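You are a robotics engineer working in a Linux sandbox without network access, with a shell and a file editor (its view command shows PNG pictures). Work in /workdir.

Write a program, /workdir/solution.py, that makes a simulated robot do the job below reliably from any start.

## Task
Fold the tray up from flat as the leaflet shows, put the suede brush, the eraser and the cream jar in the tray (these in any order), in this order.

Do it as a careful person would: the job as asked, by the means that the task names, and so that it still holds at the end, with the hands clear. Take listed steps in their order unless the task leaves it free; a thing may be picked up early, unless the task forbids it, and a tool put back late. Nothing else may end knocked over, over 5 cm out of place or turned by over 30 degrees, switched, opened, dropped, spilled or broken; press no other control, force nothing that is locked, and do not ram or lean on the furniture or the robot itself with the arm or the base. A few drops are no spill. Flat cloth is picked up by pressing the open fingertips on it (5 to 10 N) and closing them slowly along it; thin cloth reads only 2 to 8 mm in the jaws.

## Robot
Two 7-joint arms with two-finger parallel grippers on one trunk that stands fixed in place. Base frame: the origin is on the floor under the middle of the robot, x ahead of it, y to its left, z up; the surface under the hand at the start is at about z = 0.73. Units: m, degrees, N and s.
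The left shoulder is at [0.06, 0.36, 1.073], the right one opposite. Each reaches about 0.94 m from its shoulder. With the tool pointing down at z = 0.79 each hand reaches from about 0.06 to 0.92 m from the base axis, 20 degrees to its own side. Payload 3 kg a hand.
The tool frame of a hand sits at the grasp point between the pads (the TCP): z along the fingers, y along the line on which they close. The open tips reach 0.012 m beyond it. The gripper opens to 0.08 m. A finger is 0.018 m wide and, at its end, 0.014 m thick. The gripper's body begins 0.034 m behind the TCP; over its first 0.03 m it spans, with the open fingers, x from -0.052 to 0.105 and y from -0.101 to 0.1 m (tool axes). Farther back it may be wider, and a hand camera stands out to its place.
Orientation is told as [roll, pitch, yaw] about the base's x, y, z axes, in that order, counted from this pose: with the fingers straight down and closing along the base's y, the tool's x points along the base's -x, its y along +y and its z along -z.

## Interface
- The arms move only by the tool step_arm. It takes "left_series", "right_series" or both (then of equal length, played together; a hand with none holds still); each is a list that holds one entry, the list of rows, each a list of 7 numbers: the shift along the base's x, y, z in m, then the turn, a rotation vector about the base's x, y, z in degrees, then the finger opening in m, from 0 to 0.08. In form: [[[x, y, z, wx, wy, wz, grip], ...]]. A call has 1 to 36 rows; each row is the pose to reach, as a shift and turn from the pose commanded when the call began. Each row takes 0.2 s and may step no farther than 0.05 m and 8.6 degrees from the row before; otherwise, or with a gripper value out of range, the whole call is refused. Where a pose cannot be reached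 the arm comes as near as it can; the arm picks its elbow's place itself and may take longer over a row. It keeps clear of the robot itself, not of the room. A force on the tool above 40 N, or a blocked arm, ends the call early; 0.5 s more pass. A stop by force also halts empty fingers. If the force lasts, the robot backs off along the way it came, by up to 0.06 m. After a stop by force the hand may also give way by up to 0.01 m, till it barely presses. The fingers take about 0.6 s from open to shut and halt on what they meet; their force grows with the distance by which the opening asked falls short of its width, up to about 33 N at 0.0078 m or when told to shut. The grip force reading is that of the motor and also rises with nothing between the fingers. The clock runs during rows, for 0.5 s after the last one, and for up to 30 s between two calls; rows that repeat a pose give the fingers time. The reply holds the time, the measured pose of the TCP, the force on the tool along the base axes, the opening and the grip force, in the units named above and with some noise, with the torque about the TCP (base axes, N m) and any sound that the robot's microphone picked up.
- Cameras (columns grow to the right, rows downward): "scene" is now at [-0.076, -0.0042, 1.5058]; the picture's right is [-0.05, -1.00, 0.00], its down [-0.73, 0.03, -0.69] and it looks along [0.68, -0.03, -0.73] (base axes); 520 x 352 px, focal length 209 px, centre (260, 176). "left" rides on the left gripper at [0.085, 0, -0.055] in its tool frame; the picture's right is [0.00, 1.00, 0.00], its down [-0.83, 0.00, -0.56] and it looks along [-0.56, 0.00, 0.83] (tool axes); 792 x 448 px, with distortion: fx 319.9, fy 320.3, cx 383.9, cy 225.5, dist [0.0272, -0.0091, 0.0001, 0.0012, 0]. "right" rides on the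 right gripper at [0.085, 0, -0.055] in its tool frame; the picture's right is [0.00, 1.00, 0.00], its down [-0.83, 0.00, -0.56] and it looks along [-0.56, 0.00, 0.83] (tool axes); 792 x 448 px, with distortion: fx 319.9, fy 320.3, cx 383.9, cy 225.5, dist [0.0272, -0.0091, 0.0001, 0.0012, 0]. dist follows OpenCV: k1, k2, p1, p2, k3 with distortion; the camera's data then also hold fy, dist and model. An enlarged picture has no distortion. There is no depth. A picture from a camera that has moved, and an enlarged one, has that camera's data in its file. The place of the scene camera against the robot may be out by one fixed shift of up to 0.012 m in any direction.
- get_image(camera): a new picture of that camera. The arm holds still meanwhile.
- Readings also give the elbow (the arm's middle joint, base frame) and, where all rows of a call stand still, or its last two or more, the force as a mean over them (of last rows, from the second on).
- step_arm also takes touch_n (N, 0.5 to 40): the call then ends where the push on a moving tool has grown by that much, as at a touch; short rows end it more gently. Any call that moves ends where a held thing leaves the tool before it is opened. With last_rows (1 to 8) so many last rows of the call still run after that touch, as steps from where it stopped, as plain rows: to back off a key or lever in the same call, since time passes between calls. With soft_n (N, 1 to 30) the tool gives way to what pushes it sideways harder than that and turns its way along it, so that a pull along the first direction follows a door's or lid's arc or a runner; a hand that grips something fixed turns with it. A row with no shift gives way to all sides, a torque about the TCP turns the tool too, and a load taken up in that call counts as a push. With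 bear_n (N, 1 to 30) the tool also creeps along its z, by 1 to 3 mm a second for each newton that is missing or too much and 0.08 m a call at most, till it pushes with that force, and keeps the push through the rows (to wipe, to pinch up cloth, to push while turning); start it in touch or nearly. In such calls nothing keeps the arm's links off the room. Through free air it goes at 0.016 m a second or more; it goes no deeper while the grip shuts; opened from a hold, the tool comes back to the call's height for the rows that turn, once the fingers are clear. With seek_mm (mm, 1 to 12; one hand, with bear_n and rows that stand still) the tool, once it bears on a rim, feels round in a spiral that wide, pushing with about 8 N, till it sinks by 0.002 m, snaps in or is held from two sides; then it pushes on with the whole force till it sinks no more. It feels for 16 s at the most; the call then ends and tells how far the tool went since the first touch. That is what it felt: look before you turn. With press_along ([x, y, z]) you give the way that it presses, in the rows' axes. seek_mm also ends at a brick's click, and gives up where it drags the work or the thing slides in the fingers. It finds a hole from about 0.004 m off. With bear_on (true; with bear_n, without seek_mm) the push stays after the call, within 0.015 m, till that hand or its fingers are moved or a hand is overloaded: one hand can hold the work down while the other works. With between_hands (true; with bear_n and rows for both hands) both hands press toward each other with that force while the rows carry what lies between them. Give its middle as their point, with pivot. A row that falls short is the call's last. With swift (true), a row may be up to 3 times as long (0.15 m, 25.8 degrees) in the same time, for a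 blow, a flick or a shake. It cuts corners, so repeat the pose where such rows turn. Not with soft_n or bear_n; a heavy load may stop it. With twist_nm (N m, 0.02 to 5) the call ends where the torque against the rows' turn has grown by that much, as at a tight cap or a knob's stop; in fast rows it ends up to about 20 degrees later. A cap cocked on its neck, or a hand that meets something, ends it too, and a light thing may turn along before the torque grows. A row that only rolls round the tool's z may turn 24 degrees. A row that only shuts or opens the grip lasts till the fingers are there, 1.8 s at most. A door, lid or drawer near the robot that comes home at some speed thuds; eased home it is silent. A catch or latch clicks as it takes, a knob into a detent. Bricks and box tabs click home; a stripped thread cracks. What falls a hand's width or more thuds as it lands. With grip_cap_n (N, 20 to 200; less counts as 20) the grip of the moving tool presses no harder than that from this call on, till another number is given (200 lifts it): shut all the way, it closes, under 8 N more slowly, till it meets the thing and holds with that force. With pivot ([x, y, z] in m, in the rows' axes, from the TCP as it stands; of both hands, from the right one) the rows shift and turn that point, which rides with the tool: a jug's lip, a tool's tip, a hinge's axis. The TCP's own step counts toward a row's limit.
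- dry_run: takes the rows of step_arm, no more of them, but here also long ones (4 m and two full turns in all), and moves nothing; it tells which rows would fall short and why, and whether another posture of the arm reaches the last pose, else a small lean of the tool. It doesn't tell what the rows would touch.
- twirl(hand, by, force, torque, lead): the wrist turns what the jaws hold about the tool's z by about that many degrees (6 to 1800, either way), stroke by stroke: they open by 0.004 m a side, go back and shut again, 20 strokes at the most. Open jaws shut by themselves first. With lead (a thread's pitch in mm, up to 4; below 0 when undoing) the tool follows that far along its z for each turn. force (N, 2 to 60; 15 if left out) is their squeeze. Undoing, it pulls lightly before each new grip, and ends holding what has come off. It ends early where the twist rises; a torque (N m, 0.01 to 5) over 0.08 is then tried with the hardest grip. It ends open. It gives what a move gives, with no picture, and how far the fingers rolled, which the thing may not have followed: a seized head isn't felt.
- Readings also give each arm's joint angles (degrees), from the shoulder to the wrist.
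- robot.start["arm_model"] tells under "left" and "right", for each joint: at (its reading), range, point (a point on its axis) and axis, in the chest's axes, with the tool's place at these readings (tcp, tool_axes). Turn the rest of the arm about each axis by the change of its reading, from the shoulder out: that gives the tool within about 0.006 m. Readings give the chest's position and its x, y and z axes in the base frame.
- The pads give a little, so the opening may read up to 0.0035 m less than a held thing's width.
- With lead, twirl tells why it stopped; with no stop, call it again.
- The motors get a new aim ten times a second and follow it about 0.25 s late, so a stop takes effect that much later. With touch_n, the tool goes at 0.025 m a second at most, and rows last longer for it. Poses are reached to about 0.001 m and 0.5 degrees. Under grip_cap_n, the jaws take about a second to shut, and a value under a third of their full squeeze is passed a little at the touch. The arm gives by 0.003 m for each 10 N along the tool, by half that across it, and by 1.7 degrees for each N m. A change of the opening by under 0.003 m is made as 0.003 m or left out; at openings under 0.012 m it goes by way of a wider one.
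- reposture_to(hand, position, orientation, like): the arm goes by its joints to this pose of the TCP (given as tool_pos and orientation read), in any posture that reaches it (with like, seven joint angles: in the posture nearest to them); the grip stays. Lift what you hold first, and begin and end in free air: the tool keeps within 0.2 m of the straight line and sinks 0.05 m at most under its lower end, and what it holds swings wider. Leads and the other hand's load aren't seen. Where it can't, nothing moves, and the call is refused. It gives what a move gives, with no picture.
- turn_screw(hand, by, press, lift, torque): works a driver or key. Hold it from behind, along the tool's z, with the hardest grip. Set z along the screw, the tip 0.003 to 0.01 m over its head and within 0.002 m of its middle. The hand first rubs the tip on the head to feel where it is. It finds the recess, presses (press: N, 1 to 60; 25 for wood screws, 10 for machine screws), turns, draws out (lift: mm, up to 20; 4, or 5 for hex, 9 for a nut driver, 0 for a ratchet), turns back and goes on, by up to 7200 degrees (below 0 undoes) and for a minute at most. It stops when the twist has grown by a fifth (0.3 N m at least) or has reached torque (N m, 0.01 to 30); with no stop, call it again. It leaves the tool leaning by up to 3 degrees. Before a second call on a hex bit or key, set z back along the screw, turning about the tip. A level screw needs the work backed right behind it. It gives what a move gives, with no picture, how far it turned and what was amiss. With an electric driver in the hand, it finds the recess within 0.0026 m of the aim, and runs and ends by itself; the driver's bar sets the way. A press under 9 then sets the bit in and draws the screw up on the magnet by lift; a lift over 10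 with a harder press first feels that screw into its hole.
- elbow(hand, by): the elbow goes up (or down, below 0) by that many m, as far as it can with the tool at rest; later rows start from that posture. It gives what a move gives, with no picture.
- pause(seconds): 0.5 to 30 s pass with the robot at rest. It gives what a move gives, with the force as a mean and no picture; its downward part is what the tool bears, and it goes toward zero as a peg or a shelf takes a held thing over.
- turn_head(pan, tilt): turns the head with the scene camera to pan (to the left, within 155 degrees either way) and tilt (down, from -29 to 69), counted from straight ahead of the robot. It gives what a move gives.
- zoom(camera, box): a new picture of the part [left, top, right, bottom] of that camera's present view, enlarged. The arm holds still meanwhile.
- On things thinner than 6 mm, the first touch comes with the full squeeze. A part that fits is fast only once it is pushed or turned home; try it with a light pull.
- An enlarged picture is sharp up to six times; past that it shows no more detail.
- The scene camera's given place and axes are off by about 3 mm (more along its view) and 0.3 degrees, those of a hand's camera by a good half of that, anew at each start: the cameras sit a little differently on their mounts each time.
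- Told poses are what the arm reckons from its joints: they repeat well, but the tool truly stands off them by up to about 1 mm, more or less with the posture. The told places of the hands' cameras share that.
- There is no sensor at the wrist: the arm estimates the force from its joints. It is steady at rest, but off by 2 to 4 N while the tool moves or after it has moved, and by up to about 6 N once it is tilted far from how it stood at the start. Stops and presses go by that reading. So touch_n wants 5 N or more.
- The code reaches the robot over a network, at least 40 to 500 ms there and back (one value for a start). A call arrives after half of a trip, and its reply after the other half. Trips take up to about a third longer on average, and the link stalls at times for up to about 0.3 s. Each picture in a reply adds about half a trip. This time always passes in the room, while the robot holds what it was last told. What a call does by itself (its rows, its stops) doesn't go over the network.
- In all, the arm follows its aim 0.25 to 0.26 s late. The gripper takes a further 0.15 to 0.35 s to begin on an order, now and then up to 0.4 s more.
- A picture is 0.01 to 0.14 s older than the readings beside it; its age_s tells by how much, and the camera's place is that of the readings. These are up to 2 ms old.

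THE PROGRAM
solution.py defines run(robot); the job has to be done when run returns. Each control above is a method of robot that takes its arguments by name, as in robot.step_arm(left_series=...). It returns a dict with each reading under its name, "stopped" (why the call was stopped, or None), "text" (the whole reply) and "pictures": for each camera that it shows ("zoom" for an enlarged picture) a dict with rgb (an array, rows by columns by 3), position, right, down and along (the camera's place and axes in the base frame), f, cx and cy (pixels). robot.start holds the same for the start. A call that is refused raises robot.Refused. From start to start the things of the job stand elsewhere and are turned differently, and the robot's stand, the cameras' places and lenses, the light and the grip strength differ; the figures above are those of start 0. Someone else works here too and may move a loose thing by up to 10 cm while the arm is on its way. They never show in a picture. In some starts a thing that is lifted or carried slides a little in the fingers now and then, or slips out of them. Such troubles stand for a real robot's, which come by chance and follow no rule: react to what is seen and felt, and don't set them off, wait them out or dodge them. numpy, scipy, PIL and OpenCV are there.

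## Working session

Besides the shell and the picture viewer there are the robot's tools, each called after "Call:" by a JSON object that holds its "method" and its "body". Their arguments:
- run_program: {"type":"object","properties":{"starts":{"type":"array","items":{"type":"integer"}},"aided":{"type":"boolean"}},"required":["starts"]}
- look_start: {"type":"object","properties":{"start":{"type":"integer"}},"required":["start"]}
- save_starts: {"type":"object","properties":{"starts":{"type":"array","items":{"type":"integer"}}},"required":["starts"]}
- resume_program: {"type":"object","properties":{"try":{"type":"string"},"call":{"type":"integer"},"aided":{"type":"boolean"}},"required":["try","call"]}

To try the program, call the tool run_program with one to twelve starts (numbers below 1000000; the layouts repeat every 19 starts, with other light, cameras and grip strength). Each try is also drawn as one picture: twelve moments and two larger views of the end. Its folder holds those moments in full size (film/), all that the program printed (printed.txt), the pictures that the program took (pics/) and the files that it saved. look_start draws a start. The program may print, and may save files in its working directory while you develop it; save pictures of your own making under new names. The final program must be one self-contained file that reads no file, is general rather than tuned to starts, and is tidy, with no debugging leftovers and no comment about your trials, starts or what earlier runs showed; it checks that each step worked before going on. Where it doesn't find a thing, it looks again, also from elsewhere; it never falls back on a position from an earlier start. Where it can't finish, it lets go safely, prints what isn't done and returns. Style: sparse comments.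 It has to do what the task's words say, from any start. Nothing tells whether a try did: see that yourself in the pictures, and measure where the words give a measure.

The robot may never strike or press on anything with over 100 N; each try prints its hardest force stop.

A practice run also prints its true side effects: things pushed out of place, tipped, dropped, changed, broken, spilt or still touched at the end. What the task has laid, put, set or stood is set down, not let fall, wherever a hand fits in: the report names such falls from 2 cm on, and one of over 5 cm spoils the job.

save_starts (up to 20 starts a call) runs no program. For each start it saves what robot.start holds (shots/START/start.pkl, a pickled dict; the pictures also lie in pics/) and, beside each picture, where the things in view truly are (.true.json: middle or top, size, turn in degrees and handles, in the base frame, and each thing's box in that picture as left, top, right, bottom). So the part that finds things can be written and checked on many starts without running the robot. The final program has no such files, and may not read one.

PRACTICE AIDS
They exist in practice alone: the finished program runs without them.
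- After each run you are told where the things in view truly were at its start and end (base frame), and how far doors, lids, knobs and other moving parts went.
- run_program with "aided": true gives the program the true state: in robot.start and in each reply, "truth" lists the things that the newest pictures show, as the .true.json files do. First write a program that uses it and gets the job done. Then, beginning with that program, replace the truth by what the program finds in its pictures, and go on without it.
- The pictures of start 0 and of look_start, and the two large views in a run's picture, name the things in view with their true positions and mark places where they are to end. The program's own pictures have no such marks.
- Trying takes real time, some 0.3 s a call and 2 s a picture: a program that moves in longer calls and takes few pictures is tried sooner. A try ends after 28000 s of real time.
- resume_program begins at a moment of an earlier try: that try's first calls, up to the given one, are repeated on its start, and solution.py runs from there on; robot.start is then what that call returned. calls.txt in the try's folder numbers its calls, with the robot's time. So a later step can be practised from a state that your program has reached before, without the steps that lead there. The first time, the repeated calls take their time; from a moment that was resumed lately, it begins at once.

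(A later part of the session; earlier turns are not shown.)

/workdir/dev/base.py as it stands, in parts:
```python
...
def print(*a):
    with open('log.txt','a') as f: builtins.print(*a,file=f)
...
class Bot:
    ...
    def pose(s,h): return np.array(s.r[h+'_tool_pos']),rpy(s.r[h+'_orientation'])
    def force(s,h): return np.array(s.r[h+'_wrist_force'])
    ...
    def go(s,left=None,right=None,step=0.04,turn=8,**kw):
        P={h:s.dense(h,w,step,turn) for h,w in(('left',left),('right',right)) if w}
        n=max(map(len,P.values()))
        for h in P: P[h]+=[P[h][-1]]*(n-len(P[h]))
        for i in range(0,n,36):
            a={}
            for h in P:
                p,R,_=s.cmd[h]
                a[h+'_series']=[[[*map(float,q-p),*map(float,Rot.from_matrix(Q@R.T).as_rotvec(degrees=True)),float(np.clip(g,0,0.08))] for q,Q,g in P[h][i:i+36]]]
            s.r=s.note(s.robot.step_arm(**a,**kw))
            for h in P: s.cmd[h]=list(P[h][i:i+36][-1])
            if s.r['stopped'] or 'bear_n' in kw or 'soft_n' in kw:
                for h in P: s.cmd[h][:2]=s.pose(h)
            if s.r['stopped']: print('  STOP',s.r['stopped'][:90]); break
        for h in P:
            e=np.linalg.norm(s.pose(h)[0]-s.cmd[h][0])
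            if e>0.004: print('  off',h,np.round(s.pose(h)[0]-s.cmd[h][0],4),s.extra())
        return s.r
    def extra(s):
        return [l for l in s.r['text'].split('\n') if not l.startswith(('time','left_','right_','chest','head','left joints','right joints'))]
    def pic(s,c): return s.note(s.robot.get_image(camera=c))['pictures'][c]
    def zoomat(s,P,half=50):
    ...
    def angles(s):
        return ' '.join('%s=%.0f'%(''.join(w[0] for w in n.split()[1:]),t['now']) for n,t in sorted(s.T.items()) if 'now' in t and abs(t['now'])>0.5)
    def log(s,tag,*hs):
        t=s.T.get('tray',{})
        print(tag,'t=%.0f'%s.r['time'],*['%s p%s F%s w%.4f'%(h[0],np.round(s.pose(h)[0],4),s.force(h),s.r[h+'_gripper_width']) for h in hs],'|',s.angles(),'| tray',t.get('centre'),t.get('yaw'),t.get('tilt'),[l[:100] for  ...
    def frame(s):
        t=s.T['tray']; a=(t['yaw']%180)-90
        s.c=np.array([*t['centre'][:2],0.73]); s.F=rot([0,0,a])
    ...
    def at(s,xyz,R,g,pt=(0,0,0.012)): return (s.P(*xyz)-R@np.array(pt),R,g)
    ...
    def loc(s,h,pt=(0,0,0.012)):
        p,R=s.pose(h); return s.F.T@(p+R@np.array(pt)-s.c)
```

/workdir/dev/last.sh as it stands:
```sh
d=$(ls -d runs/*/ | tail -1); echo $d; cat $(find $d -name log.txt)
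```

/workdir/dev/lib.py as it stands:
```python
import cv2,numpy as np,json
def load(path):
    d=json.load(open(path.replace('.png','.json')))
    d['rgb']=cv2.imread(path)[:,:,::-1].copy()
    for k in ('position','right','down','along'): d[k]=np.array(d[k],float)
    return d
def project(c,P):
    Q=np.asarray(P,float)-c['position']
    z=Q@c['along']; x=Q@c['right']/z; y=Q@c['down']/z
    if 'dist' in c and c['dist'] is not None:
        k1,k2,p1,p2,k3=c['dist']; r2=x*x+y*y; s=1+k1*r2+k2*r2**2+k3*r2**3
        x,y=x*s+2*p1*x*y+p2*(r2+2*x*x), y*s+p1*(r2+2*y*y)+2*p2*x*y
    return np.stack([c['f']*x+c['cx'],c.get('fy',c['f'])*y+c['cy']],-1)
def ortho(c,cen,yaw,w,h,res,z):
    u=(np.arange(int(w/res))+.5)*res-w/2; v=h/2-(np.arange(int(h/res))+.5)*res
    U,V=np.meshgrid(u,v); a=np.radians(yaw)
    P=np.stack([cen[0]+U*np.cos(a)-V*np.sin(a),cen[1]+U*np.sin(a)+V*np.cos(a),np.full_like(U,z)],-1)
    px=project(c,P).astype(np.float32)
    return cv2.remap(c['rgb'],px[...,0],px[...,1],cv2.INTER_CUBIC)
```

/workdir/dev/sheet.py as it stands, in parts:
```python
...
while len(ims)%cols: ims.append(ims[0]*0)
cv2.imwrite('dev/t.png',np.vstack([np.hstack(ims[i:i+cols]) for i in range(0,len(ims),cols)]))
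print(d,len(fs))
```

```bash
cd /workdir
cat > dev/maps.py <<'E'
import sys,pickle; sys.path.insert(0,'dev')
from lib import *
ims=[]
for s in range(19):
    d=pickle.load(open(f'shots/{s}/start.pkl','rb'))
    o=ortho(d['pictures']['scene'],[0.65,0.1],-90,1.6,0.9,0.004,0.73).copy()
    for x in (0.4,0.6,0.8): cv2.line(o,(0,int((1.1-x)/.004)),(400,int((1.1-x)/.004)),(255,0,0),1)
    cv2.line(o,(225,0),(225,225),(255,0,0),1)
    cv2.putText(o,str(s),(5,20),0,.7,(255,255,0),2); ims.append((255*(o/255.)**.7).astype(np.uint8))
    print(s,d['left_tool_pos'],d['left_orientation'],d['right_tool_pos'],d['head pan, tilt'],d['pictures']['scene']['f'],d['chest position'])
ims.append(ims[0]*0)
cv2.imwrite('dev/t.png',np.vstack([np.hstack(ims[i:i+4]) for i in range(0,20,4)])[:,:,::-1])
E
python3 dev/maps.py; python3 -c "import mujoco" ; python3 -c "import matplotlib"; which gcc g++ cc
```

```text
0 [0.6019, 0.2503, 1.0195] [0.0, 0.1, 0.1] [0.6173, -0.2891, 1.006] [-2.7, 46.7] 208.8 [-0.0002, -0.0002, 1.0729]
1 [0.5699, 0.1705, 1.0302] [0.0, 0.0, 0.1] [0.5308, -0.3706, 1.0581] [-11.1, 49.5] 219.5 [-0.0001, -0.0, 1.0729]
2 [0.6315, 0.157, 1.0503] [0.1, 0.0, 0.0] [0.5364, -0.3974, 0.9803] [-4.1, 45.5] 202.4 [-0.0001, -0.0001, 1.073]
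3 [0.5358, 0.2219, 1.0076] [0.0, 0.0, 0.0] [0.5426, -0.2927, 1.0569] [-4.9, 48.9] 266.1 [-0.0, 0.0, 1.073]
4 [0.6019, 0.1796, 1.0102] [-0.1, 0.0, 0.1] [0.4568, -0.2719, 1.0575] [2.4, 50.7] 222.3 [-0.0, -0.0001, 1.073]
5 [0.6001, 0.2773, 1.0354] [-0.1, -0.1, 0.0] [0.58, -0.2705, 1.0134] [-1.3, 50.9] 213.1 [0.0001, 0.0001, 1.0731]
6 [0.5033, 0.153, 1.0449] [0.0, 0.0, 0.0] [0.4559, -0.2564, 0.9637] [2.7, 50.2] 264.6 [-0.0, -0.0001, 1.073]
7 [0.5782, 0.274, 1.0512] [0.0, 0.0, 0.0] [0.5785, -0.152, 1.0175] [2.7, 47.1] 250.7 [0.0, 0.0001, 1.073]
8 [0.6485, 0.2539, 1.0214] [0.0, 0.0, 0.0] [0.5085, -0.2242, 1.0644] [-2.5, 48.6] 260.1 [-0.0003, -0.0001, 1.073]
9 [0.6102, 0.2395, 1.065] [0.0, 0.0, 0.1] [0.6239, -0.1941, 1.0461] [1.0, 44.5] 269.5 [-0.0001, -0.0, 1.0731]
10 [0.6061, 0.1587, 1.0659] [0.0, 0.0, 0.2] [0.5687, -0.2731, 0.9764] [1.9, 47.0] 234.2 [0.0001, -0.0001, 1.073]
11 [0.5392, 0.2651, 1.003] [0.0, 0.0, 0.1] [0.5861, -0.3021, 1.0717] [0.7, 42.8] 214.8 [0.0, 0.0001, 1.073]
12 [0.6295, 0.2412, 1.0325] [-0.1, 0.0, 0.0] [0.474, -0.236, 1.0654] [-0.2, 45.8] 195.2 [0.0001, 0.0001, 1.073]
13 [0.5323, 0.2599, 1.0382] [0.0, 0.0, 0.1] [0.5848, -0.15, 1.072] [3.7, 48.8] 256.5 [-0.0001, -0.0001, 1.0729]
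14 [0.5658, 0.0944, 0.9636] [-0.1, 0.0, 0.1] [0.5672, -0.3539, 1.0038] [-11.8, 48.4] 211.7 [-0.0002, -0.0002, 1.0731]
15 [0.5177, 0.1211, 0.9912] [0.0, 0.0, 0.0] [0.4732, -0.3168, 0.9777] [-3.2, 47.7] 263.4 [-0.0001, 0.0, 1.0729]
16 [0.5148, 0.197, 0.9746] [0.0, 0.0, 0.0] [0.5304, -0.1662, 1.0561] [8.0, 51.5] 266.3 [-0.0002, 0.0001, 1.0731]
17 [0.5486, 0.187, 1.0063] [0.0, 0.0, 0.0] [0.4987, -0.3158, 1.0142] [2.6, 43.0] 268.9 [0.0001, -0.0001, 1.073]
18 [0.4355, 0.2944, 0.9862] [0.0, 0.0, 0.0] [0.5493, -0.1266, 0.9801] [10.2, 46.4] 202.0 [-0.0001, -0.0, 1.0729]Traceback (most recent call last):
  File "<string>", line 1, in <module>
    import matplotlib
ModuleNotFoundError: No module named 'matplotlib'
which: no gcc in (/usr/local/sbin:/usr/local/bin:/usr/sbin:/usr/bin:/sbin:/bin)
which: no g++ in (/usr/local/sbin:/usr/local/bin:/usr/sbin:/usr/bin:/sbin:/bin)
which: no cc in (/usr/local/sbin:/usr/local/bin:/usr/sbin:/usr/bin:/sbin:/bin)
```

View /workdir/dev/t.png

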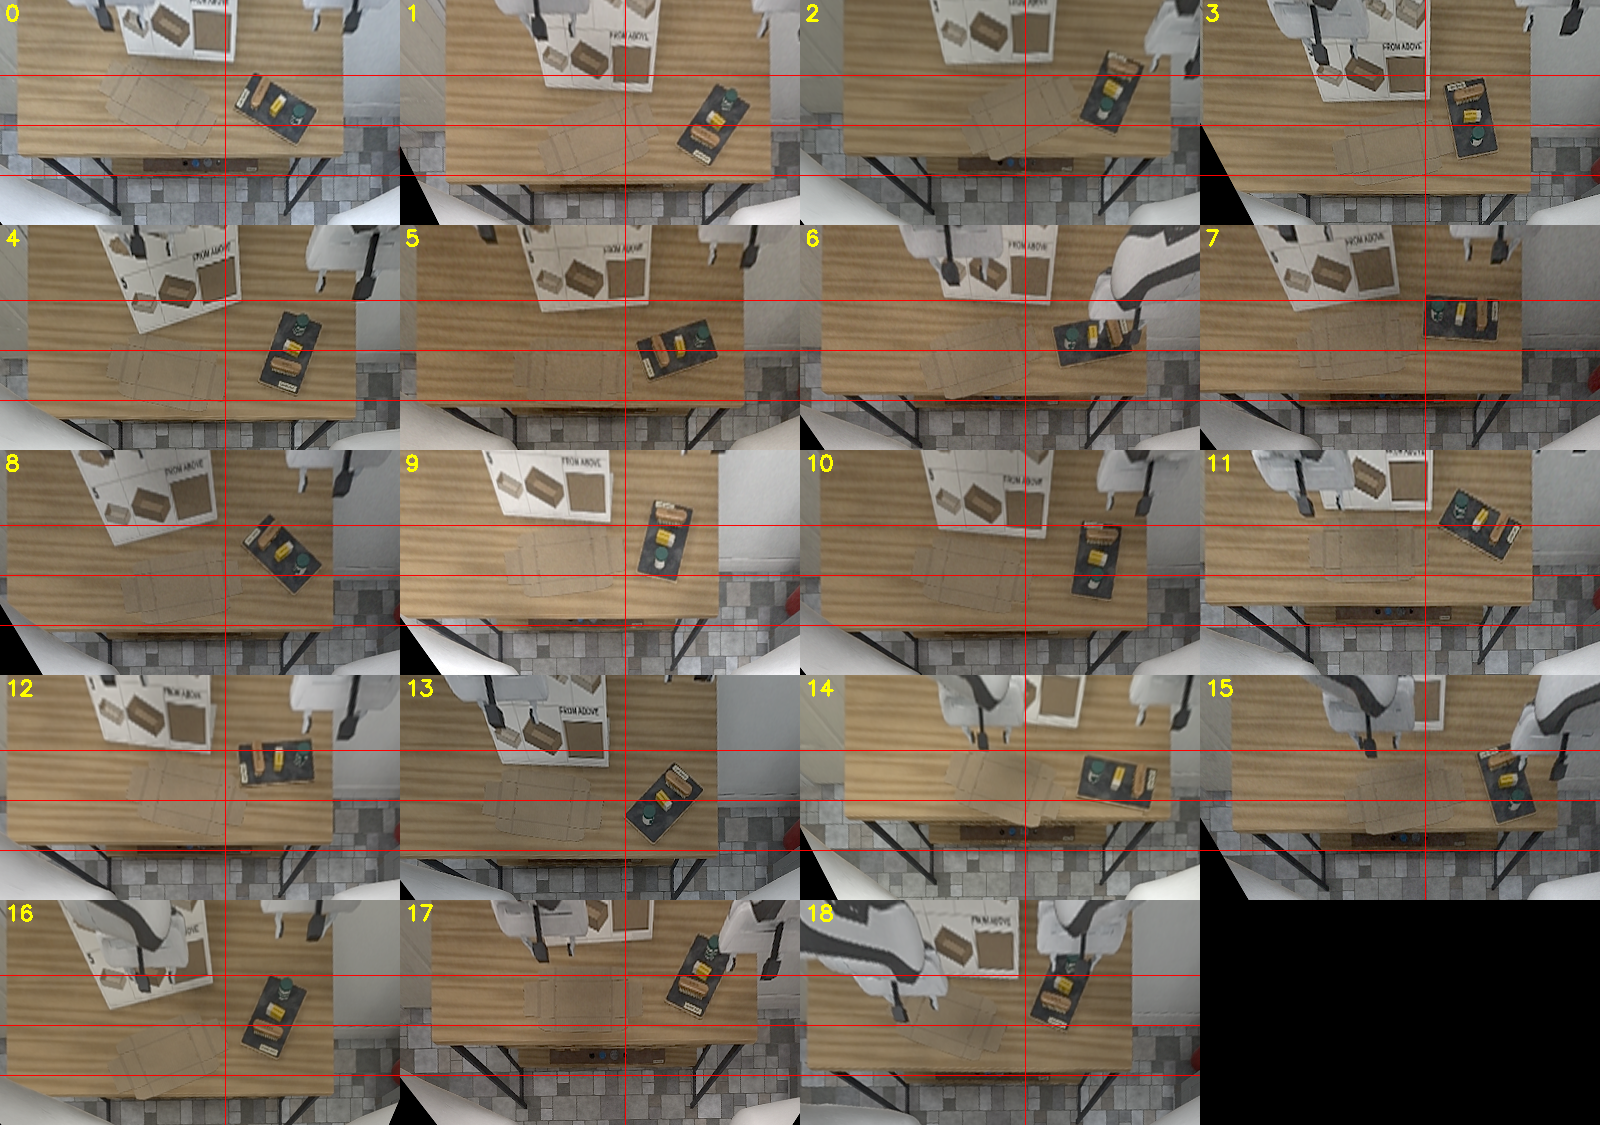

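```bash
cd /workdir; python3 -c "import mujoco; print(mujoco.__version__)"
cat > dev/e3.py <<'E'
def run(robot):
    b=Bot(robot); b.frame()
    RR=b.R(0,ry=10)
    b.go(left=[b.at((-0.17,0.1,0.15),b.R(0,ry=0),0)],right=[b.at((0.05,-0.25,0.15),RR,0.08)])
    b.go(right=[b.at((0.05,-0.0,0.1),RR,0.08),b.at((0.05,-0.0,0.009),RR,0.08)])
    b.go(right=[b.cmd['right']]*5,bear_n=12,press_along=[0,0,-1])
    p,R,g=b.cmd['right']
    b.go(right=[(p+[0.04,0,0],R,g)],step=0.005,bear_n=12,press_along=[0,0,-1])
    b.go(right=[b.cmd['right']]*5,bear_n=30,bear_on=True,press_along=[0,0,-1])
    b.pic('left');b.log('press','right')
    for name,R,g,pt,z in (('pad2',b.R(-90,ry=-2.2),0.08,(0,-0.04,0.012),0.0),('side+5',b.R(0,ry=5),0,(-0.009,0,0.012),0.0)):
        b.pic('left'); b.frame()
        b.go(left=[b.at((-0.135,0.04,0.02),R,g,pt)])
        b.go(left=[b.at((-0.135,0.04,z),R,g,pt)],step=0.004)
        b.log(name,'left','right'); print(b.loc('left',pt))
        b.go(left=[b.at((-0.124,0.04,z),R,g,pt)],step=0.002)
        b.pic('left');b.log(' push','left','right'); print(b.loc('left',pt))
        for k in (1,2,3,5):
            b.go(left=[b.at((-0.124+0.0007*k,0.04,z+0.004*k),R,g,pt)],step=0.002)
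            b.pic('left');b.log(' up','left','right'); print(b.loc('left',pt))
        b.go(left=[b.at((-0.14,0.04,0.02),R,g,pt)],step=0.01)
        b.pic('left');b.log(' rel','left')
E
cat dev/base.py dev/e3.py > solution.py
```

```text
3.10.0
```

Call:
{"method": "run_program", "body": {"starts": [5], "aided": true}}

```text
start 5: the program ran to its end; ended at 49 s after 36 calls; force stops 0; side effects: care tray is still touched; picture: runs/011_start5/film.png
truly, at the start (base frame, m): tray middle [0.503, 0.199, 0.731], turned -93.0 degrees; suede brush middle [0.565, -0.139, 0.755], turned -157.0 degrees; tray inside top [0.507, 0.198, 0.733], turned -93.0 degrees; eraser middle [0.591, -0.215, 0.75], turned -168.0 degrees; cream jar middle [0.619, -0.297, 0.76], turned -161.0 degrees; small black work board middle [0.589, -0.21, 0.735], turned -161.0 degrees; tray left back ear middle [0.61, 0.335, 0.731], turned to 0.0 degrees (shut 90.0, open 0.0); tray back wall middle [0.603, 0.193, 0.731], turned to 0.0 degrees (shut 90.0, open 0.0); tray left outer wall middle [0.511, 0.341, 0.731], turned to 0.0 degrees (shut 90.0, open 0.0); tray left wall top middle [0.513, 0.373, 0.731], turned to 0.0 degrees (shut 90.0, open 0.0); tray left inner wall middle [0.515, 0.405, 0.731], turned to 0.0 degrees (shut 90.0, open 0.0); tray left front ear middle [0.412, 0.346, 0.731], turned to 0.0 degrees (shut 90.0, open 0.0); tray leaflet middle [0.853, 0.121, 0.863], turned -86.0 degrees; tray front wall middle [0.402, 0.204, 0.731], turned to 0.0 degrees (shut 90.0, open 0.0); tray right back ear middle [0.594, 0.051, 0.731], turned to 0.0 degrees (shut 90.0, open 0.0); tray right outer wall middle [0.495, 0.056, 0.731], turned to 0.0 degrees (shut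 90.0, open 0.0)
truly, at the end (base frame, m): tray middle [0.539, 0.202, 0.732], turned -93.0 degrees; tray inside top [0.543, 0.202, 0.733], turned -93.0 degrees; tray back wall middle [0.64, 0.197, 0.732], turned to 0.0 degrees (shut 90.0, open 0.0); tray front wall middle [0.439, 0.208, 0.732], turned to -0.0 degrees (shut 90.0, open 0.0); tray left front ear middle [0.448, 0.35, 0.732], turned to 0.0 degrees (shut 90.0, open 0.0); tray right back ear middle [0.631, 0.055, 0.732], turned to 0.0 degrees (shut 90.0, open 0.0); tray left back ear middle [0.646, 0.339, 0.732], turned to 0.0 degrees (shut 90.0, open 0.0); tray right outer wall middle [0.532, 0.06, 0.732], turned to 0.0 degrees (shut 90.0, open 0.0); tray left outer wall middle [0.547, 0.345, 0.732], turned to 0.0 degrees (shut 90.0, open 0.0); tray right wall top middle [0.53, 0.028, 0.732], turned to -0.0 degrees (shut 90.0, open 0.0); tray left wall top middle [0.549, 0.377, 0.732], turned to -0.0 degrees (shut 90.0, open 0.0); tray right front ear middle [0.433, 0.066, 0.732], turned to -0.0 degrees (shut 90.0, open 0.0); tray right inner wall middle [0.528, -0.004, 0.732], turned to -0.0 degrees (shut 90.0, open 0.0); tray left inner wall middle [0.551, 0.409, 0.732], turned to -0.0 degrees (shut 90.0, open 0.0); tray leaflet middle [0.853, 0.121, 0.863], turned -86.0 degrees; small black work board middle [0.589, -0.21, 0.735], turned -161.0 degrees
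truly, parts that move: tray left back ear turns from 90 (shut) to 0 (open) degrees: 0 at the start, 0 to 0 on the way, 0 at the end; tray back wall turns from 90 (shut) to 0 (open) degrees: 0 at the start, 0 to 0 on the way, 0 at the end; tray left outer wall turns from 90 (shut) to 0 (open) degrees: 0 at the start, 0 to 0 on the way, 0 at the end; tray left wall top turns from 90 (shut) to 0 (open) degrees: 0 at the start, 0 to 0 on the way, -0 at the end; tray left inner wall turns from 90 (shut) to 0 (open) degrees: 0 at the start, 0 to 0 on the way, -0 at the end; tray left front ear turns from 90 (shut) to 0 (open) degrees: 0 at the start, 0 to 0 on the way, 0 at the end; tray front wall turns from 90 (shut) to 0 (open) degrees: 0 at the start, 0 to 0 on the way, -0 at the end; tray right back ear turns from 90 (shut) to 0 (open) degrees: 0 at the start, 0 to 0 on the way, 0 at the end
```

```bash
cd /workdir; dev/last.sh
```

```text
runs/011_start5/
press t=12 r p[0.597  0.1983 0.746 ] F[-10.4  -5.7  29.2] w0.0800 |  | tray [0.538, 0.202, 0.732] -93.0 0 
  off left [-0.0176  0.0097  0.0213] ['left hand out of reach, approached as far as the arm can: row 11 (row 11: the arm would meet the other arm; short by 0.014 m and 7.0 degrees)']
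  off left [-0.0181  0.0091  0.0212] []
pad2 t=18 l p[0.4266 0.256  0.7647] F[-3.3 -1.  -0.2] w0.0797 r p[0.5976 0.1988 0.7461] F[-8.3 -7.4 29.4] w0.0800 |  | tray [0.539, 0.202, 0.732] -93.0 0 
[-0.15230158  0.0381137   0.02117335]
  off left [-0.0251  0.0095  0.021 ] ['left hand out of reach, approached as far as the arm can: row 4 (row 4: the arm would meet the other arm; short by 0.003 m and 0.0 degrees)']
 push t=20 l p[0.4306 0.2559 0.7645] F[-3.8 -1.4 -0.1] w0.0797 r p[0.5976 0.1988 0.7461] F[-7.8 -7.3 29.3] w0.0800 |  | tray [0.539, 0.202, 0.732] -93.0 0 ['left hand out of reach, approached as far as the arm can: row 4 (row 4: the arm would meet the other']
[-0.14829587  0.03820033  0.02097342]
  off left [-0.0244  0.0095  0.0213] []
 up t=21 l p[0.432  0.2558 0.7688] F[-4.  -1.1 -0.6] w0.0797 r p[0.5977 0.1989 0.7461] F[-7.4 -6.7 29.4] w0.0800 |  | tray [0.539, 0.202, 0.732] -93.0 0 
[-0.14691541  0.03816804  0.02534239]
  off left [-0.0246  0.0098  0.0207] []
 up t=23 l p[0.4325 0.2561 0.7722] F[-3.  -0.4 -1.3] w0.0797 r p[0.5977 0.1989 0.7461] F[-6.3 -5.9 29.2] w0.0800 |  | tray [0.539, 0.202, 0.732] -93.0 0 
[-0.14643179  0.03849379  0.02874239]
  off left [-0.0242  0.0097  0.021 ] []
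 up t=25 l p[0.4336 0.256  0.7765] F[-2.5  0.  -2.8] w0.0797 r p[0.5978 0.1989 0.7461] F[-6.4 -6.2 28.9] w0.0800 |  | tray [0.539, 0.202, 0.732] -93.0 0 
[-0.14530522  0.0384572   0.03297342]
  off left [-0.0248  0.0103  0.0207] []
 up t=28 l p[0.4344 0.2565 0.7842] F[-2.1 -1.3 -0.3] w0.0797 r p[0.5978 0.199  0.7461] F[-4.6 -4.3 27.2] w0.0800 |  | tray [0.539, 0.202, 0.732] -93.0 0 
[-0.14453248  0.03899839  0.04067342]
  off left [-0.0247  0.0098  0.0212] []
 rel t=30 l p[0.415  0.257  0.7847] F[-1.9  1.2  0.9] w0.0797 |  | tray [0.539, 0.202, 0.732] -93.0 0 
  off left [-0.0243  0.0092  0.0214] []
  off left [-0.0248  0.0101  0.0208] []
side+5 t=36 l p[0.3736 0.2595 0.7635] F[-1.1 -0.5 -0.4] w0.0000 r p[0.5979 0.199  0.7461] F[-3.7 -3.4 29.2] w0.0800 |  | tray [0.539, 0.202, 0.732] -93.0 0 
[-0.16060178  0.0509918   0.02074966]
  off left [-0.0244  0.01    0.0206] []
 push t=38 l p[0.385  0.2588 0.7633] F[-2.8 -0.7  0. ] w0.0000 r p[0.5979 0.1991 0.7461] F[-3.8 -3.5 29.5] w0.0800 |  | tray [0.539, 0.202, 0.732] -93.0 0 
[-0.1492023   0.05088374  0.0205359 ]
  off left [-0.025   0.0096  0.0212] []
 up t=40 l p[0.3851 0.2584 0.7679] F[-1.4 -1.3  1. ] w0.0000 r p[0.5979 0.1991 0.7461] F[-3.4 -3.1 29.3] w0.0800 |  | tray [0.539, 0.202, 0.732] -93.0 0 
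[-0.14908151  0.05048952  0.0251359 ]
  off left [-0.0247  0.0102  0.0208] []
 up t=42 l p[0.3861 0.259  0.7715] F[-1.3 -0.6 -1. ] w0.0000 r p[0.5979 0.1991 0.7461] F[-3.3 -3.  29.3] w0.0800 |  | tray [0.539, 0.202, 0.732] -93.0 0 
[-0.14811428  0.05114103  0.0287359 ]
  off left [-0.0246  0.0104  0.0208] []
 up t=44 l p[0.3869 0.2591 0.7755] F[-2.3 -0.4 -1.5] w0.0000 r p[0.598  0.1991 0.7461] F[-3.2 -2.8 29.2] w0.0800 |  | tray [0.539, 0.202, 0.732] -93.0 0 
[-0.14732061  0.05128276  0.0327359 ]
  off left [-0.0249  0.01    0.021 ] []
 up t=46 l p[0.3879 0.2587 0.7837] F[-3.3 -0.2 -1.6] w0.0000 r p[0.598  0.1991 0.7461] F[-3.  -2.8 29. ] w0.0800 |  | tray [0.539, 0.202, 0.732] -93.0 0 
[-0.14630105  0.05093565  0.0409359 ]
  off left [-0.0251  0.01    0.0208] []
 rel t=48 l p[0.3683 0.2597 0.7835] F[-1.3 -0.6 -1.4] w0.0000 |  | tray [0.539, 0.202, 0.732] -93.0 0 
```

```bash
cd /workdir; python3 - <<'E'
s=open('dev/base.py').read()
s=s.replace("if s.r['stopped'] or 'bear_n' in kw or 'soft_n' in kw:","if s.r['stopped'] or 'bear_n' in kw or 'soft_n' in kw or 'out of reach' in s.r['text']:")
s=s.replace("            if s.r['stopped']: print","            if 'out of reach' in s.r['text']: print('  REACH',s.extra()); break\n            if s.r['stopped']: print")
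s=s.replace("if not l.startswith('stopped')","if not l.startswith('stop') and 'out of reach' not in l")
s=s.replace("""'%s p%s F%s w%.4f'%(h[0],np.round(s.pose(h)[0],4),s.force(h),s.r[h+'_gripper_width'])""","""'%s %s F%s w%.0f'%(h[0],np.round(s.loc(h)*1000,1),s.force(h),1000*s.r[h+'_gripper_width'])""")
s=s.replace("'%s=%.0f'","'%s=%.1f'")
open('dev/base.py','w').write(s)
E
cat > dev/e4.py <<'E'
def run(robot):
    b=Bot(robot); b.frame()
    RL=b.R(-90,rx=-20)
    b.go(left=[b.at((0.0,0.1,0.1),RL,0.04),b.at((0.0,0.1,0.009),RL,0.04)])
    b.go(left=[b.cmd['left']]*5,bear_n=12,press_along=[0,0,-1])
    p,R,g=b.cmd['left']
    b.go(left=[(p+[-0.04,0,0],R,g)],step=0.005,bear_n=12,press_along=[0,0,-1])
    b.go(left=[(b.cmd['left'][0]+[0,0,0.02],R,g)])
    b.pic('left'); b.frame()
    b.go(left=[b.at((0.045,0.1,0.02),RL,0.0),b.at((0.045,0.1,0.009),RL,0.0)])
    b.go(left=[b.cmd['left']]*5,bear_n=20,bear_on=True,press_along=[0,0,-1])
    RR=b.R(90,ry=-30); pt=(0,0.04*np.sign(-RR[0,1]),0.003)
    y=-0.07
    b.go(right=[b.at((-0.15,y,0.1),RR,0.08,pt),b.at((-0.15,y,-0.01),RR,0.08,pt),b.at((-0.1295,y,-0.01),RR,0.08,pt)])
    b.pic('right'); b.log('under','left','right')
    def wall(th):
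        a=np.radians(th); L=0.058-0.012*min(1,th/70)
        return b.at((-0.0715-L*np.cos(a)-0.0015*np.sin(a),y,L*np.sin(a)),RR,0.08,pt)
    for ths in ((0,5,10),(10,20,30),(30,45,60),(60,75,90),(90,105),(105,120)):
        b.go(right=[wall(t) for t in ths],step=0.003)
        b.pic('right'); b.log('th%d'%ths[-1],'left','right')
        b.go(right=[wall(t) for t in np.linspace(ths[-1],max(ths[-1]-45,-10),5)],step=0.005)
        b.pic('right'); b.log('   back','left','right')
    robot.pause(seconds=30)
    b.pic('right');b.log('rel35','left','right')
E
cat dev/base.py dev/e4.py > solution.py
```

```text
(no output)
```

Call:
{"method": "run_program", "body": {"starts": [5], "aided": true}}

```text
start 5: the program ran to its end; ended at 94 s after 35 calls; force stops 0; side effects: care tray is still touched; picture: runs/012_start5/film.png
truly, at the start (base frame, m): tray middle [0.503, 0.199, 0.731], turned -93.0 degrees; suede brush middle [0.565, -0.139, 0.755], turned -157.0 degrees; tray inside top [0.507, 0.198, 0.733], turned -93.0 degrees; eraser middle [0.591, -0.215, 0.75], turned -168.0 degrees; cream jar middle [0.619, -0.297, 0.76], turned -161.0 degrees; small black work board middle [0.589, -0.21, 0.735], turned -161.0 degrees; tray left back ear middle [0.61, 0.335, 0.731], turned to 0.0 degrees (shut 90.0, open 0.0); tray back wall middle [0.603, 0.193, 0.731], turned to 0.0 degrees (shut 90.0, open 0.0); tray left outer wall middle [0.511, 0.341, 0.731], turned to 0.0 degrees (shut 90.0, open 0.0); tray left wall top middle [0.513, 0.373, 0.731], turned to 0.0 degrees (shut 90.0, open 0.0); tray left inner wall middle [0.515, 0.405, 0.731], turned to 0.0 degrees (shut 90.0, open 0.0); tray left front ear middle [0.412, 0.346, 0.731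], turned to 0.0 degrees (shut 90.0, open 0.0); tray leaflet middle [0.853, 0.121, 0.863], turned -86.0 degrees; tray front wall middle [0.402, 0.204, 0.731], turned to 0.0 degrees (shut 90.0, open 0.0); tray right back ear middle [0.594, 0.051, 0.731], turned to 0.0 degrees (shut 90.0, open 0.0); tray right outer wall middle [0.495, 0.056, 0.731], turned to 0.0 degrees (shut 90.0, open 0.0)
truly, at the end (base frame, m): tray middle [0.483, 0.196, 0.732], turned -87.0 degrees; suede brush middle [0.565, -0.139, 0.755], turned -157.0 degrees; tray inside top [0.487, 0.197, 0.733], turned -87.0 degrees; eraser middle [0.591, -0.215, 0.75], turned -168.0 degrees; cream jar middle [0.619, -0.297, 0.76], turned -161.0 degrees; tray left outer wall middle [0.477, 0.339, 0.732], turned to 0.7 degrees (shut 90.0, open 0.0); tray left back ear middle [0.576, 0.343, 0.732], turned to 1.2 degrees (shut 90.0, open 0.0); tray left wall top middle [0.476, 0.371, 0.732], turned to 0.0 degrees (shut 90.0, open 0.0); tray front wall middle [0.383, 0.192, 0.732], turned to 0.9 degrees (shut 90.0, open 0.0); tray right front ear middle [0.39, 0.05, 0.732], turned to -0.0 degrees (shut 90.0, open 0.0); tray left inner wall middle [0.474, 0.403, 0.733], turned to 0.0 degrees (shut 90.0, open 0.0); tray right outer wall middle [0.49, 0.054, 0.732], turned to 0.1 degrees (shut 90.0, open 0.0); tray back wall middle [0.584, 0.201, 0.732], turned to 0.0 degrees (shut 90.0, open 0.0); tray right wall top middle [0.491, 0.022, 0.732], turned to -0.1 degrees (shut 90.0, open 0.0); tray left front ear middle [0.378, 0.334, 0.733], turned to 1.2 degrees (shut 90.0, open 0.0); tray right inner wall middle [0.492, -0.01, 0.732], turned to -0.0 degrees (shut 90.0, open 0.0)
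truly, parts that move: tray left back ear turns from 90 (shut) to 0 (open) degrees: 0 at the start, 0 to 5.9 on the way, 1.2 at the end; tray back wall turns from 90 (shut) to 0 (open) degrees: 0 at the start, 0 to 0 on the way, 0 at the end; tray left outer wall turns from 90 (shut) to 0 (open) degrees: 0 at the start, 0 to 6.2 on the way, 0.7 at the end; tray left wall top turns from 90 (shut) to 0 (open) degrees: 0 at the start, 0 to 0 on the way, 0 at the end; tray left inner wall turns from 90 (shut) to 0 (open) degrees: 0 at the start, 0 to 0 on the way, 0 at the end; tray left front ear turns from 90 (shut) to 0 (open) degrees: 0 at the start, 0 to 5.6 on the way, 1.2 at the end; tray front wall turns from 90 (shut) to 0 (open) degrees: 0 at the start, 0 to 4.7 on the way, 0.9 at the end; tray right back ear turns from 90 (shut) to 0 (open) degrees: 0 at the start, 0 to 0 on the way, 0 at the end
```

```bash
cd /workdir; dev/last.sh
```

```text
runs/012_start5/
  off left [-0.0036 -0.0011 -0.0053] []
  off left [-0.003  -0.0005 -0.0036] []
under t=16 l [42.1 99.6  4.7] F[-5.3 -1.6 19.7] w0 r [-91.2 -70.4   1.8] F[1.7 2.5 0. ] w80 |  | tray [0.476, 0.199, 0.732] -90.0 0 
th10 t=19 l [42.5 99.6  4.9] F[-4.1 -1.4 19.2] w0 r [-89.  -71.1  21.9] F[-0.1  1.2 -0.5] w80 | fw=3.0 lbe=1.8 lfe=1.6 low=1.9 | tray [0.477, 0.198, 0.735] -90.0 2 
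   back t=22 l [42.5 99.8  4.6] F[-3.4 -1.7 18.4] w0 r [-91.7 -69.9   2.5] F[1.  2.9 0.6] w80 | fw=1.3 lbe=1.3 lfe=1.3 low=0.9 | tray [0.478, 0.198, 0.732] -90.0 0 
th30 t=26 l [ 43.9 100.    5.3] F[-0.6 -1.4 19. ] w0 r [-81.7 -72.1  38.3] F[-3.  -0.2 -0.2] w80 | fw=4.7 lbe=5.9 lfe=5.6 low=6.2 | tray [0.483, 0.197, 0.744] -87.0 6 
   back t=29 l [ 43.9 100.    4.7] F[-0.9 -0.9 20.5] w0 r [-91.2 -70.6   2.3] F[2.1 2.6 0.6] w80 | fw=0.8 lbe=1.2 lfe=1.3 low=0.8 | tray [0.483, 0.196, 0.732] -88.0 0 
th60 t=35 l [44.  99.9  4.7] F[-0.5 -1.  19.5] w0 r [-57.6 -70.2  54.4] F[ 0.3  3.3 -0.7] w80 | fw=0.9 lbe=1.2 lfe=1.2 low=0.7 | tray [0.483, 0.196, 0.732] -87.0 0 
   back t=38 l [44.  99.9  4.7] F[-0.3 -1.1 19.7] w0 r [-86.4 -70.8  26.9] F[2.1 2.2 1.5] w80 | fw=0.9 lbe=1.2 lfe=1.2 low=0.7 | tray [0.483, 0.196, 0.732] -87.0 0 
th90 t=44 l [44.  99.9  4.6] F[-0.6 -0.9 19.9] w0 r [-34.1 -70.9  58.4] F[ 1.5  2.5 -0.2] w80 | fw=0.9 lbe=1.2 lfe=1.2 low=0.7 | tray [0.483, 0.196, 0.732] -87.0 0 
   back t=47 l [44.  99.9  4.6] F[-0.5 -0.9 19.4] w0 r [-69.8 -70.8  47.6] F[0.8 2.7 1. ] w80 | fw=0.9 lbe=1.2 lfe=1.2 low=0.7 | tray [0.483, 0.196, 0.732] -87.0 0 
th105 t=52 l [44.  99.9  4.6] F[-0.7 -0.7 19.9] w0 r [-22.5 -70.9  57.4] F[1.4 2.5 1.2] w80 | fw=0.9 lbe=1.2 lfe=1.2 low=0.7 | tray [0.483, 0.196, 0.732] -87.0 0 
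   back t=55 l [44.  99.9  4.6] F[-0.4 -1.  19.5] w0 r [-58.1 -70.6  53.8] F[1.1 3.2 1.3] w80 | fw=0.9 lbe=1.2 lfe=1.2 low=0.7 | tray [0.483, 0.196, 0.732] -87.0 0 
th120 t=60 l [44.  99.9  4.6] F[-0.7 -0.7 19.7] w0 r [-11.3 -71.1  52.7] F[2.2 2.3 0.8] w80 | fw=0.9 lbe=1.2 lfe=1.2 low=0.7 | tray [0.483, 0.196, 0.732] -87.0 0 
   back t=63 l [44.  99.9  4.6] F[-0.3 -0.8 19.4] w0 r [-46.  -70.9  57.5] F[ 2.1  2.1 -0.5] w80 | fw=0.9 lbe=1.2 lfe=1.2 low=0.7 | tray [0.483, 0.196, 0.732] -87.0 0 
rel35 t=63 l [44.  99.9  4.6] F[-0.3 -0.8 19.4] w0 r [-46.  -70.9  57.5] F[ 2.1  2.1 -0.5] w80 | fw=0.9 lbe=1.2 lfe=1.2 low=0.7 | tray [0.483, 0.196, 0.732] -87.0 0 
```

```bash
cd /workdir; python3 - <<'E'
s=open('dev/e4.py').read()
s=s.replace("""    b.go(left=[b.at((0.045,0.1,0.02),RL,0.0),b.at((0.045,0.1,0.009),RL,0.0)])""","""    RL=b.R(0,rx=-10,ry=12)
    b.go(left=[b.at((0.0,0.07,0.04),RL,0.0),b.at((0.0,0.06,0.009),RL,0.0)])""")
s=s.replace("y=-0.07","y=-0.08").replace("RL=b.R(-90,rx=-20)","RL=b.R(0)").replace("0.0,0.1,0.1),RL,0.04","0.03,0.0,0.1),RL,0.08").replace("0.0,0.1,0.009),RL,0.04","0.03,0.0,0.009),RL,0.08")
s=s.replace("L=0.058-0.012*min(1,th/70)","L=0.058-0.014*min(1,th/50)")
s=s.replace("((0,5,10),(10,20,30),(30,45,60),(60,75,90),(90,105),(105,120))","((0,10,20,30),(0,15,30,45,60),(15,30,45,60,75,90),(45,60,75,90,105),(60,75,90,105,120))").replace("ths[-1]-45","ths[-1]-70")
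open('dev/e4.py','w').write(s)
E
cat dev/base.py dev/e4.py > solution.py
```

```text
(no output)
```

Call:
{"method": "run_program", "body": {"starts": [5], "aided": true}}

```text
start 5: the program ran to its end; ended at 96 s after 31 calls; force stops 0; side effects: care tray is still touched; picture: runs/013_start5/film.png
truly, at the start (base frame, m): tray middle [0.503, 0.199, 0.731], turned -93.0 degrees; suede brush middle [0.565, -0.139, 0.755], turned -157.0 degrees; tray inside top [0.507, 0.198, 0.733], turned -93.0 degrees; eraser middle [0.591, -0.215, 0.75], turned -168.0 degrees; cream jar middle [0.619, -0.297, 0.76], turned -161.0 degrees; small black work board middle [0.589, -0.21, 0.735], turned -161.0 degrees; tray left back ear middle [0.61, 0.335, 0.731], turned to 0.0 degrees (shut 90.0, open 0.0); tray back wall middle [0.603, 0.193, 0.731], turned to 0.0 degrees (shut 90.0, open 0.0); tray left outer wall middle [0.511, 0.341, 0.731], turned to 0.0 degrees (shut 90.0, open 0.0); tray left wall top middle [0.513, 0.373, 0.731], turned to 0.0 degrees (shut 90.0, open 0.0); tray left inner wall middle [0.515, 0.405, 0.731], turned to 0.0 degrees (shut 90.0, open 0.0); tray left front ear middle [0.412, 0.346, 0.731], turned to 0.0 degrees (shut 90.0, open 0.0); tray leaflet middle [0.853, 0.121, 0.863], turned -86.0 degrees; tray front wall middle [0.402, 0.204, 0.731], turned to 0.0 degrees (shut 90.0, open 0.0); tray right back ear middle [0.594, 0.051, 0.731], turned to 0.0 degrees (shut 90.0, open 0.0); tray right outer wall middle [0.495, 0.056, 0.731], turned to 0.0 degrees (shut 90.0, open 0.0)
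truly, at the end (base frame, m): tray middle [0.476, 0.197, 0.731], turned -91.0 degrees; tray inside top [0.48, 0.197, 0.733], turned -91.0 degrees; eraser middle [0.591, -0.215, 0.75], turned -168.0 degrees; cream jar middle [0.619, -0.297, 0.76], turned -161.0 degrees; tray left outer wall middle [0.478, 0.34, 0.732], turned to 0.0 degrees (shut 90.0, open 0.0); tray right front ear middle [0.375, 0.057, 0.733], turned to 0.0 degrees (shut 90.0, open 0.0); tray front wall middle [0.375, 0.199, 0.734], turned to 4.0 degrees (shut 90.0, open 0.0); tray left wall top middle [0.478, 0.372, 0.732], turned to -0.0 degrees (shut 90.0, open 0.0); tray right outer wall middle [0.474, 0.055, 0.731], turned to -0.0 degrees (shut 90.0, open 0.0); tray back wall middle [0.576, 0.196, 0.732], turned to 0.0 degrees (shut 90.0, open 0.0); tray left front ear middle [0.379, 0.341, 0.733], turned to -0.0 degrees (shut 90.0, open 0.0); tray left back ear middle [0.577, 0.338, 0.732], turned to 0.0 degrees (shut 90.0, open 0.0); tray left inner wall middle [0.479, 0.404, 0.732], turned to -0.0 degrees (shut 90.0, open 0.0); tray right inner wall middle [0.473, -0.009, 0.731], turned to -0.0 degrees (shut 90.0, open 0.0); tray right back ear middle [0.573, 0.054, 0.732], turned to 0.0 degrees (shut 90.0, open 0.0); small black work board middle [0.589, -0.21, 0.735], turned -161.0 degrees
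truly, parts that move: tray left back ear turns from 90 (shut) to 0 (open) degrees: 0 at the start, 0 to 0 on the way, 0 at the end; tray back wall turns from 90 (shut) to 0 (open) degrees: 0 at the start, 0 to 0 on the way, 0 at the end; tray left outer wall turns from 90 (shut) to 0 (open) degrees: 0 at the start, 0 to 0 on the way, 0 at the end; tray left wall top turns from 90 (shut) to 0 (open) degrees: 0 at the start, 0 to 0 on the way, -0 at the end; tray left inner wall turns from 90 (shut) to 0 (open) degrees: 0 at the start, 0 to 0 on the way, -0 at the end; tray left front ear turns from 90 (shut) to 0 (open) degrees: 0 at the start, 0 to 0 on the way, -0 at the end; tray front wall turns from 90 (shut) to 0 (open) degrees: 0 at the start, 0 to 20 on the way, 4 at the end; tray right back ear turns from 90 (shut) to 0 (open) degrees: 0 at the start, 0 to 0 on the way, 0 at the end
```

```bash
cd /workdir; dev/last.sh
```

```text
runs/013_start5/
  off left [-0.0035  0.0005 -0.0067] []
  off left [-0.0033  0.0018 -0.0038] []
under t=15 l [-2.9 61.3  4.7] F[-8.7  4.3 19.9] w0 r [-90.9 -80.2   2.6] F[1.5 2.9 1.1] w80 |  | tray [0.469, 0.198, 0.731] -93.0 0 
th30 t=20 l [ 1.2 60.8  4.7] F[-1.   0.3 18.8] w0 r [-78.  -82.3  34.9] F[-3.3 -0.6 -4.4] w80 | fw=20.0 | tray [0.476, 0.197, 0.731] -91.0 0 
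   back t=23 l [ 1.2 60.9  4.7] F[-1.3  0.2 19.3] w0 r [-92.6 -80.9   2. ] F[0.8 2.8 1.4] w80 | fw=6.7 | tray [0.476, 0.197, 0.731] -91.0 0 
th60 t=29 l [ 1.2 60.9  4.7] F[-1.3  0.5 19. ] w0 r [-55.5 -81.1  50.7] F[ 1.7  3.  -0.5] w80 | fw=6.7 | tray [0.476, 0.197, 0.731] -91.0 0 
   back t=34 l [ 1.2 60.9  4.7] F[-1.1 -0.2 19. ] w0 r [-92.4 -79.8   2.1] F[0.8 2.8 0.9] w80 | fw=3.9 | tray [0.476, 0.197, 0.731] -91.0 0 
th90 t=41 l [ 1.2 60.9  4.7] F[-1.3  0.5 19.1] w0 r [-33.7 -80.5  56.7] F[1.1 3.8 0.8] w80 | fw=3.9 | tray [0.476, 0.197, 0.731] -91.0 0 
   back t=45 l [ 1.2 60.9  4.7] F[-1.   0.1 18.7] w0 r [-82.4 -80.8  30.3] F[1.  2.7 0.6] w80 | fw=3.9 | tray [0.476, 0.197, 0.731] -91.0 0 
th105 t=51 l [ 1.2 60.9  4.7] F[-1.2  0.3 19.2] w0 r [-22.7 -80.6  55.1] F[1.4 2.  0.1] w80 | fw=3.9 | tray [0.476, 0.197, 0.731] -91.0 0 
   back t=55 l [ 1.2 60.9  4.7] F[-0.9  0.2 18.7] w0 r [-73.5 -80.3  40.4] F[1.3 2.8 1.1] w80 | fw=3.9 | tray [0.476, 0.197, 0.731] -91.0 0 
th120 t=60 l [ 1.2 60.9  4.7] F[-1.3  0.4 19.1] w0 r [-12.1 -80.9  51.1] F[1.  2.5 0.1] w80 | fw=3.9 | tray [0.476, 0.197, 0.731] -91.0 0 
   back t=64 l [ 1.1 60.9  4.7] F[-1.1  0.5 19.1] w0 r [-61.9 -80.3  46. ] F[0.7 2.2 0.9] w80 | fw=3.9 | tray [0.476, 0.197, 0.731] -91.0 0 
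rel35 t=64 l [ 1.1 60.9  4.7] F[-1.1  0.5 19.1] w0 r [-61.9 -80.3  46. ] F[0.7 2.2 0.9] w80 | fw=4.0 | tray [0.476, 0.197, 0.731] -91.0 0 
```

```bash
cd /workdir; python3 - <<'E'
s=open('dev/e4.py').read()
s=s.replace("-RR[0,1]),0.003)","-RR[0,1]),-0.006)").replace("b.at((-0.1295,y,-0.01),RR","b.at((-0.121,y,-0.01),RR").replace("RR=b.R(90,ry=-30)","b.pic('left'); b.frame(); RR=b.R(90,ry=-25)")
s=s.replace("L=0.058-0.014*min(1,th/50)","L=0.05")
s=s.replace("b.log('th%d'%ths[-1],'left','right')","b.log('th%d'%ths[-1],'left','right'); b.frame()")
open('dev/e4.py','w').write(s)
E
cat dev/base.py dev/e4.py > solution.py
```

```text
(no output)
```

Call:
{"method": "run_program", "body": {"starts": [5], "aided": true}}

```text
start 5: the program ran to its end; ended at 103 s after 32 calls; force stops 0; side effects: care tray is still touched; picture: runs/014_start5/film.png
truly, at the start (base frame, m): tray middle [0.503, 0.199, 0.731], turned -93.0 degrees; suede brush middle [0.565, -0.139, 0.755], turned -157.0 degrees; tray inside top [0.507, 0.198, 0.733], turned -93.0 degrees; eraser middle [0.591, -0.215, 0.75], turned -168.0 degrees; cream jar middle [0.619, -0.297, 0.76], turned -161.0 degrees; small black work board middle [0.589, -0.21, 0.735], turned -161.0 degrees; tray left back ear middle [0.61, 0.335, 0.731], turned to 0.0 degrees (shut 90.0, open 0.0); tray back wall middle [0.603, 0.193, 0.731], turned to 0.0 degrees (shut 90.0, open 0.0); tray left outer wall middle [0.511, 0.341, 0.731], turned to 0.0 degrees (shut 90.0, open 0.0); tray left wall top middle [0.513, 0.373, 0.731], turned to 0.0 degrees (shut 90.0, open 0.0); tray left inner wall middle [0.515, 0.405, 0.731], turned to 0.0 degrees (shut 90.0, open 0.0); tray left front ear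 middle [0.412, 0.346, 0.731], turned to 0.0 degrees (shut 90.0, open 0.0); tray leaflet middle [0.853, 0.121, 0.863], turned -86.0 degrees; tray front wall middle [0.402, 0.204, 0.731], turned to 0.0 degrees (shut 90.0, open 0.0); tray right back ear middle [0.594, 0.051, 0.731], turned to 0.0 degrees (shut 90.0, open 0.0); tray right outer wall middle [0.495, 0.056, 0.731], turned to 0.0 degrees (shut 90.0, open 0.0)
truly, at the end (base frame, m): tray middle [0.538, 0.225, 0.731], turned -43.0 degrees; suede brush middle [0.565, -0.139, 0.755], turned -157.0 degrees; tray inside top [0.541, 0.228, 0.733], turned -43.0 degrees; eraser middle [0.591, -0.215, 0.75], turned -168.0 degrees; cream jar middle [0.619, -0.297, 0.76], turned -161.0 degrees; tray left outer wall middle [0.435, 0.323, 0.732], turned to 0.0 degrees (shut 90.0, open 0.0); tray right front ear middle [0.578, 0.06, 0.749], turned to 0.0 degrees (shut 90.0, open 0.0); tray front wall middle [0.474, 0.157, 0.75], turned to 39.3 degrees (shut 90.0, open 0.0); tray left front ear middle [0.372, 0.256, 0.75], turned to 1.1 degrees (shut 90.0, open 0.0); tray left wall top middle [0.411, 0.345, 0.732], turned to -0.0 degrees (shut 90.0, open 0.0); tray left back ear middle [0.504, 0.395, 0.732], turned to 0.8 degrees (shut 90.0, open 0.0); tray back wall middle [0.608, 0.298, 0.732], turned to 0.0 degrees (shut 90.0, open 0.0); tray left inner wall middle [0.388, 0.367, 0.732], turned to -0.0 degrees (shut 90.0, open 0.0); tray right outer wall middle [0.642, 0.127, 0.731], turned to -0.0 degrees (shut 90.0, open 0.0); tray right wall top middle [0.665, 0.105, 0.731], turned to 0.0 degrees (shut 90.0, open 0.0); tray right inner wall middle [0.688, 0.083, 0.731], turned to -0.0 degrees (shut 90.0, open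 0.0)
truly, parts that move: tray left back ear turns from 90 (shut) to 0 (open) degrees: 0 at the start, 0 to 2.2 on the way, 0.8 at the end; tray back wall turns from 90 (shut) to 0 (open) degrees: 0 at the start, 0 to 0 on the way, 0 at the end; tray left outer wall turns from 90 (shut) to 0 (open) degrees: 0 at the start, 0 to 2.4 on the way, 0 at the end; tray left wall top turns from 90 (shut) to 0 (open) degrees: 0 at the start, 0 to 0 on the way, -0 at the end; tray left inner wall turns from 90 (shut) to 0 (open) degrees: 0 at the start, 0 to 0 on the way, -0 at the end; tray left front ear turns from 90 (shut) to 0 (open) degrees: 0 at the start, 0 to 1.3 on the way, 1.1 at the end; tray front wall turns from 90 (shut) to 0 (open) degrees: 0 at the start, 0 to 70.5 on the way, 39.3 at the end; tray right back ear turns from 90 (shut) to 0 (open) degrees: 0 at the start, 0 to 0 on the way, 0 at the end
```

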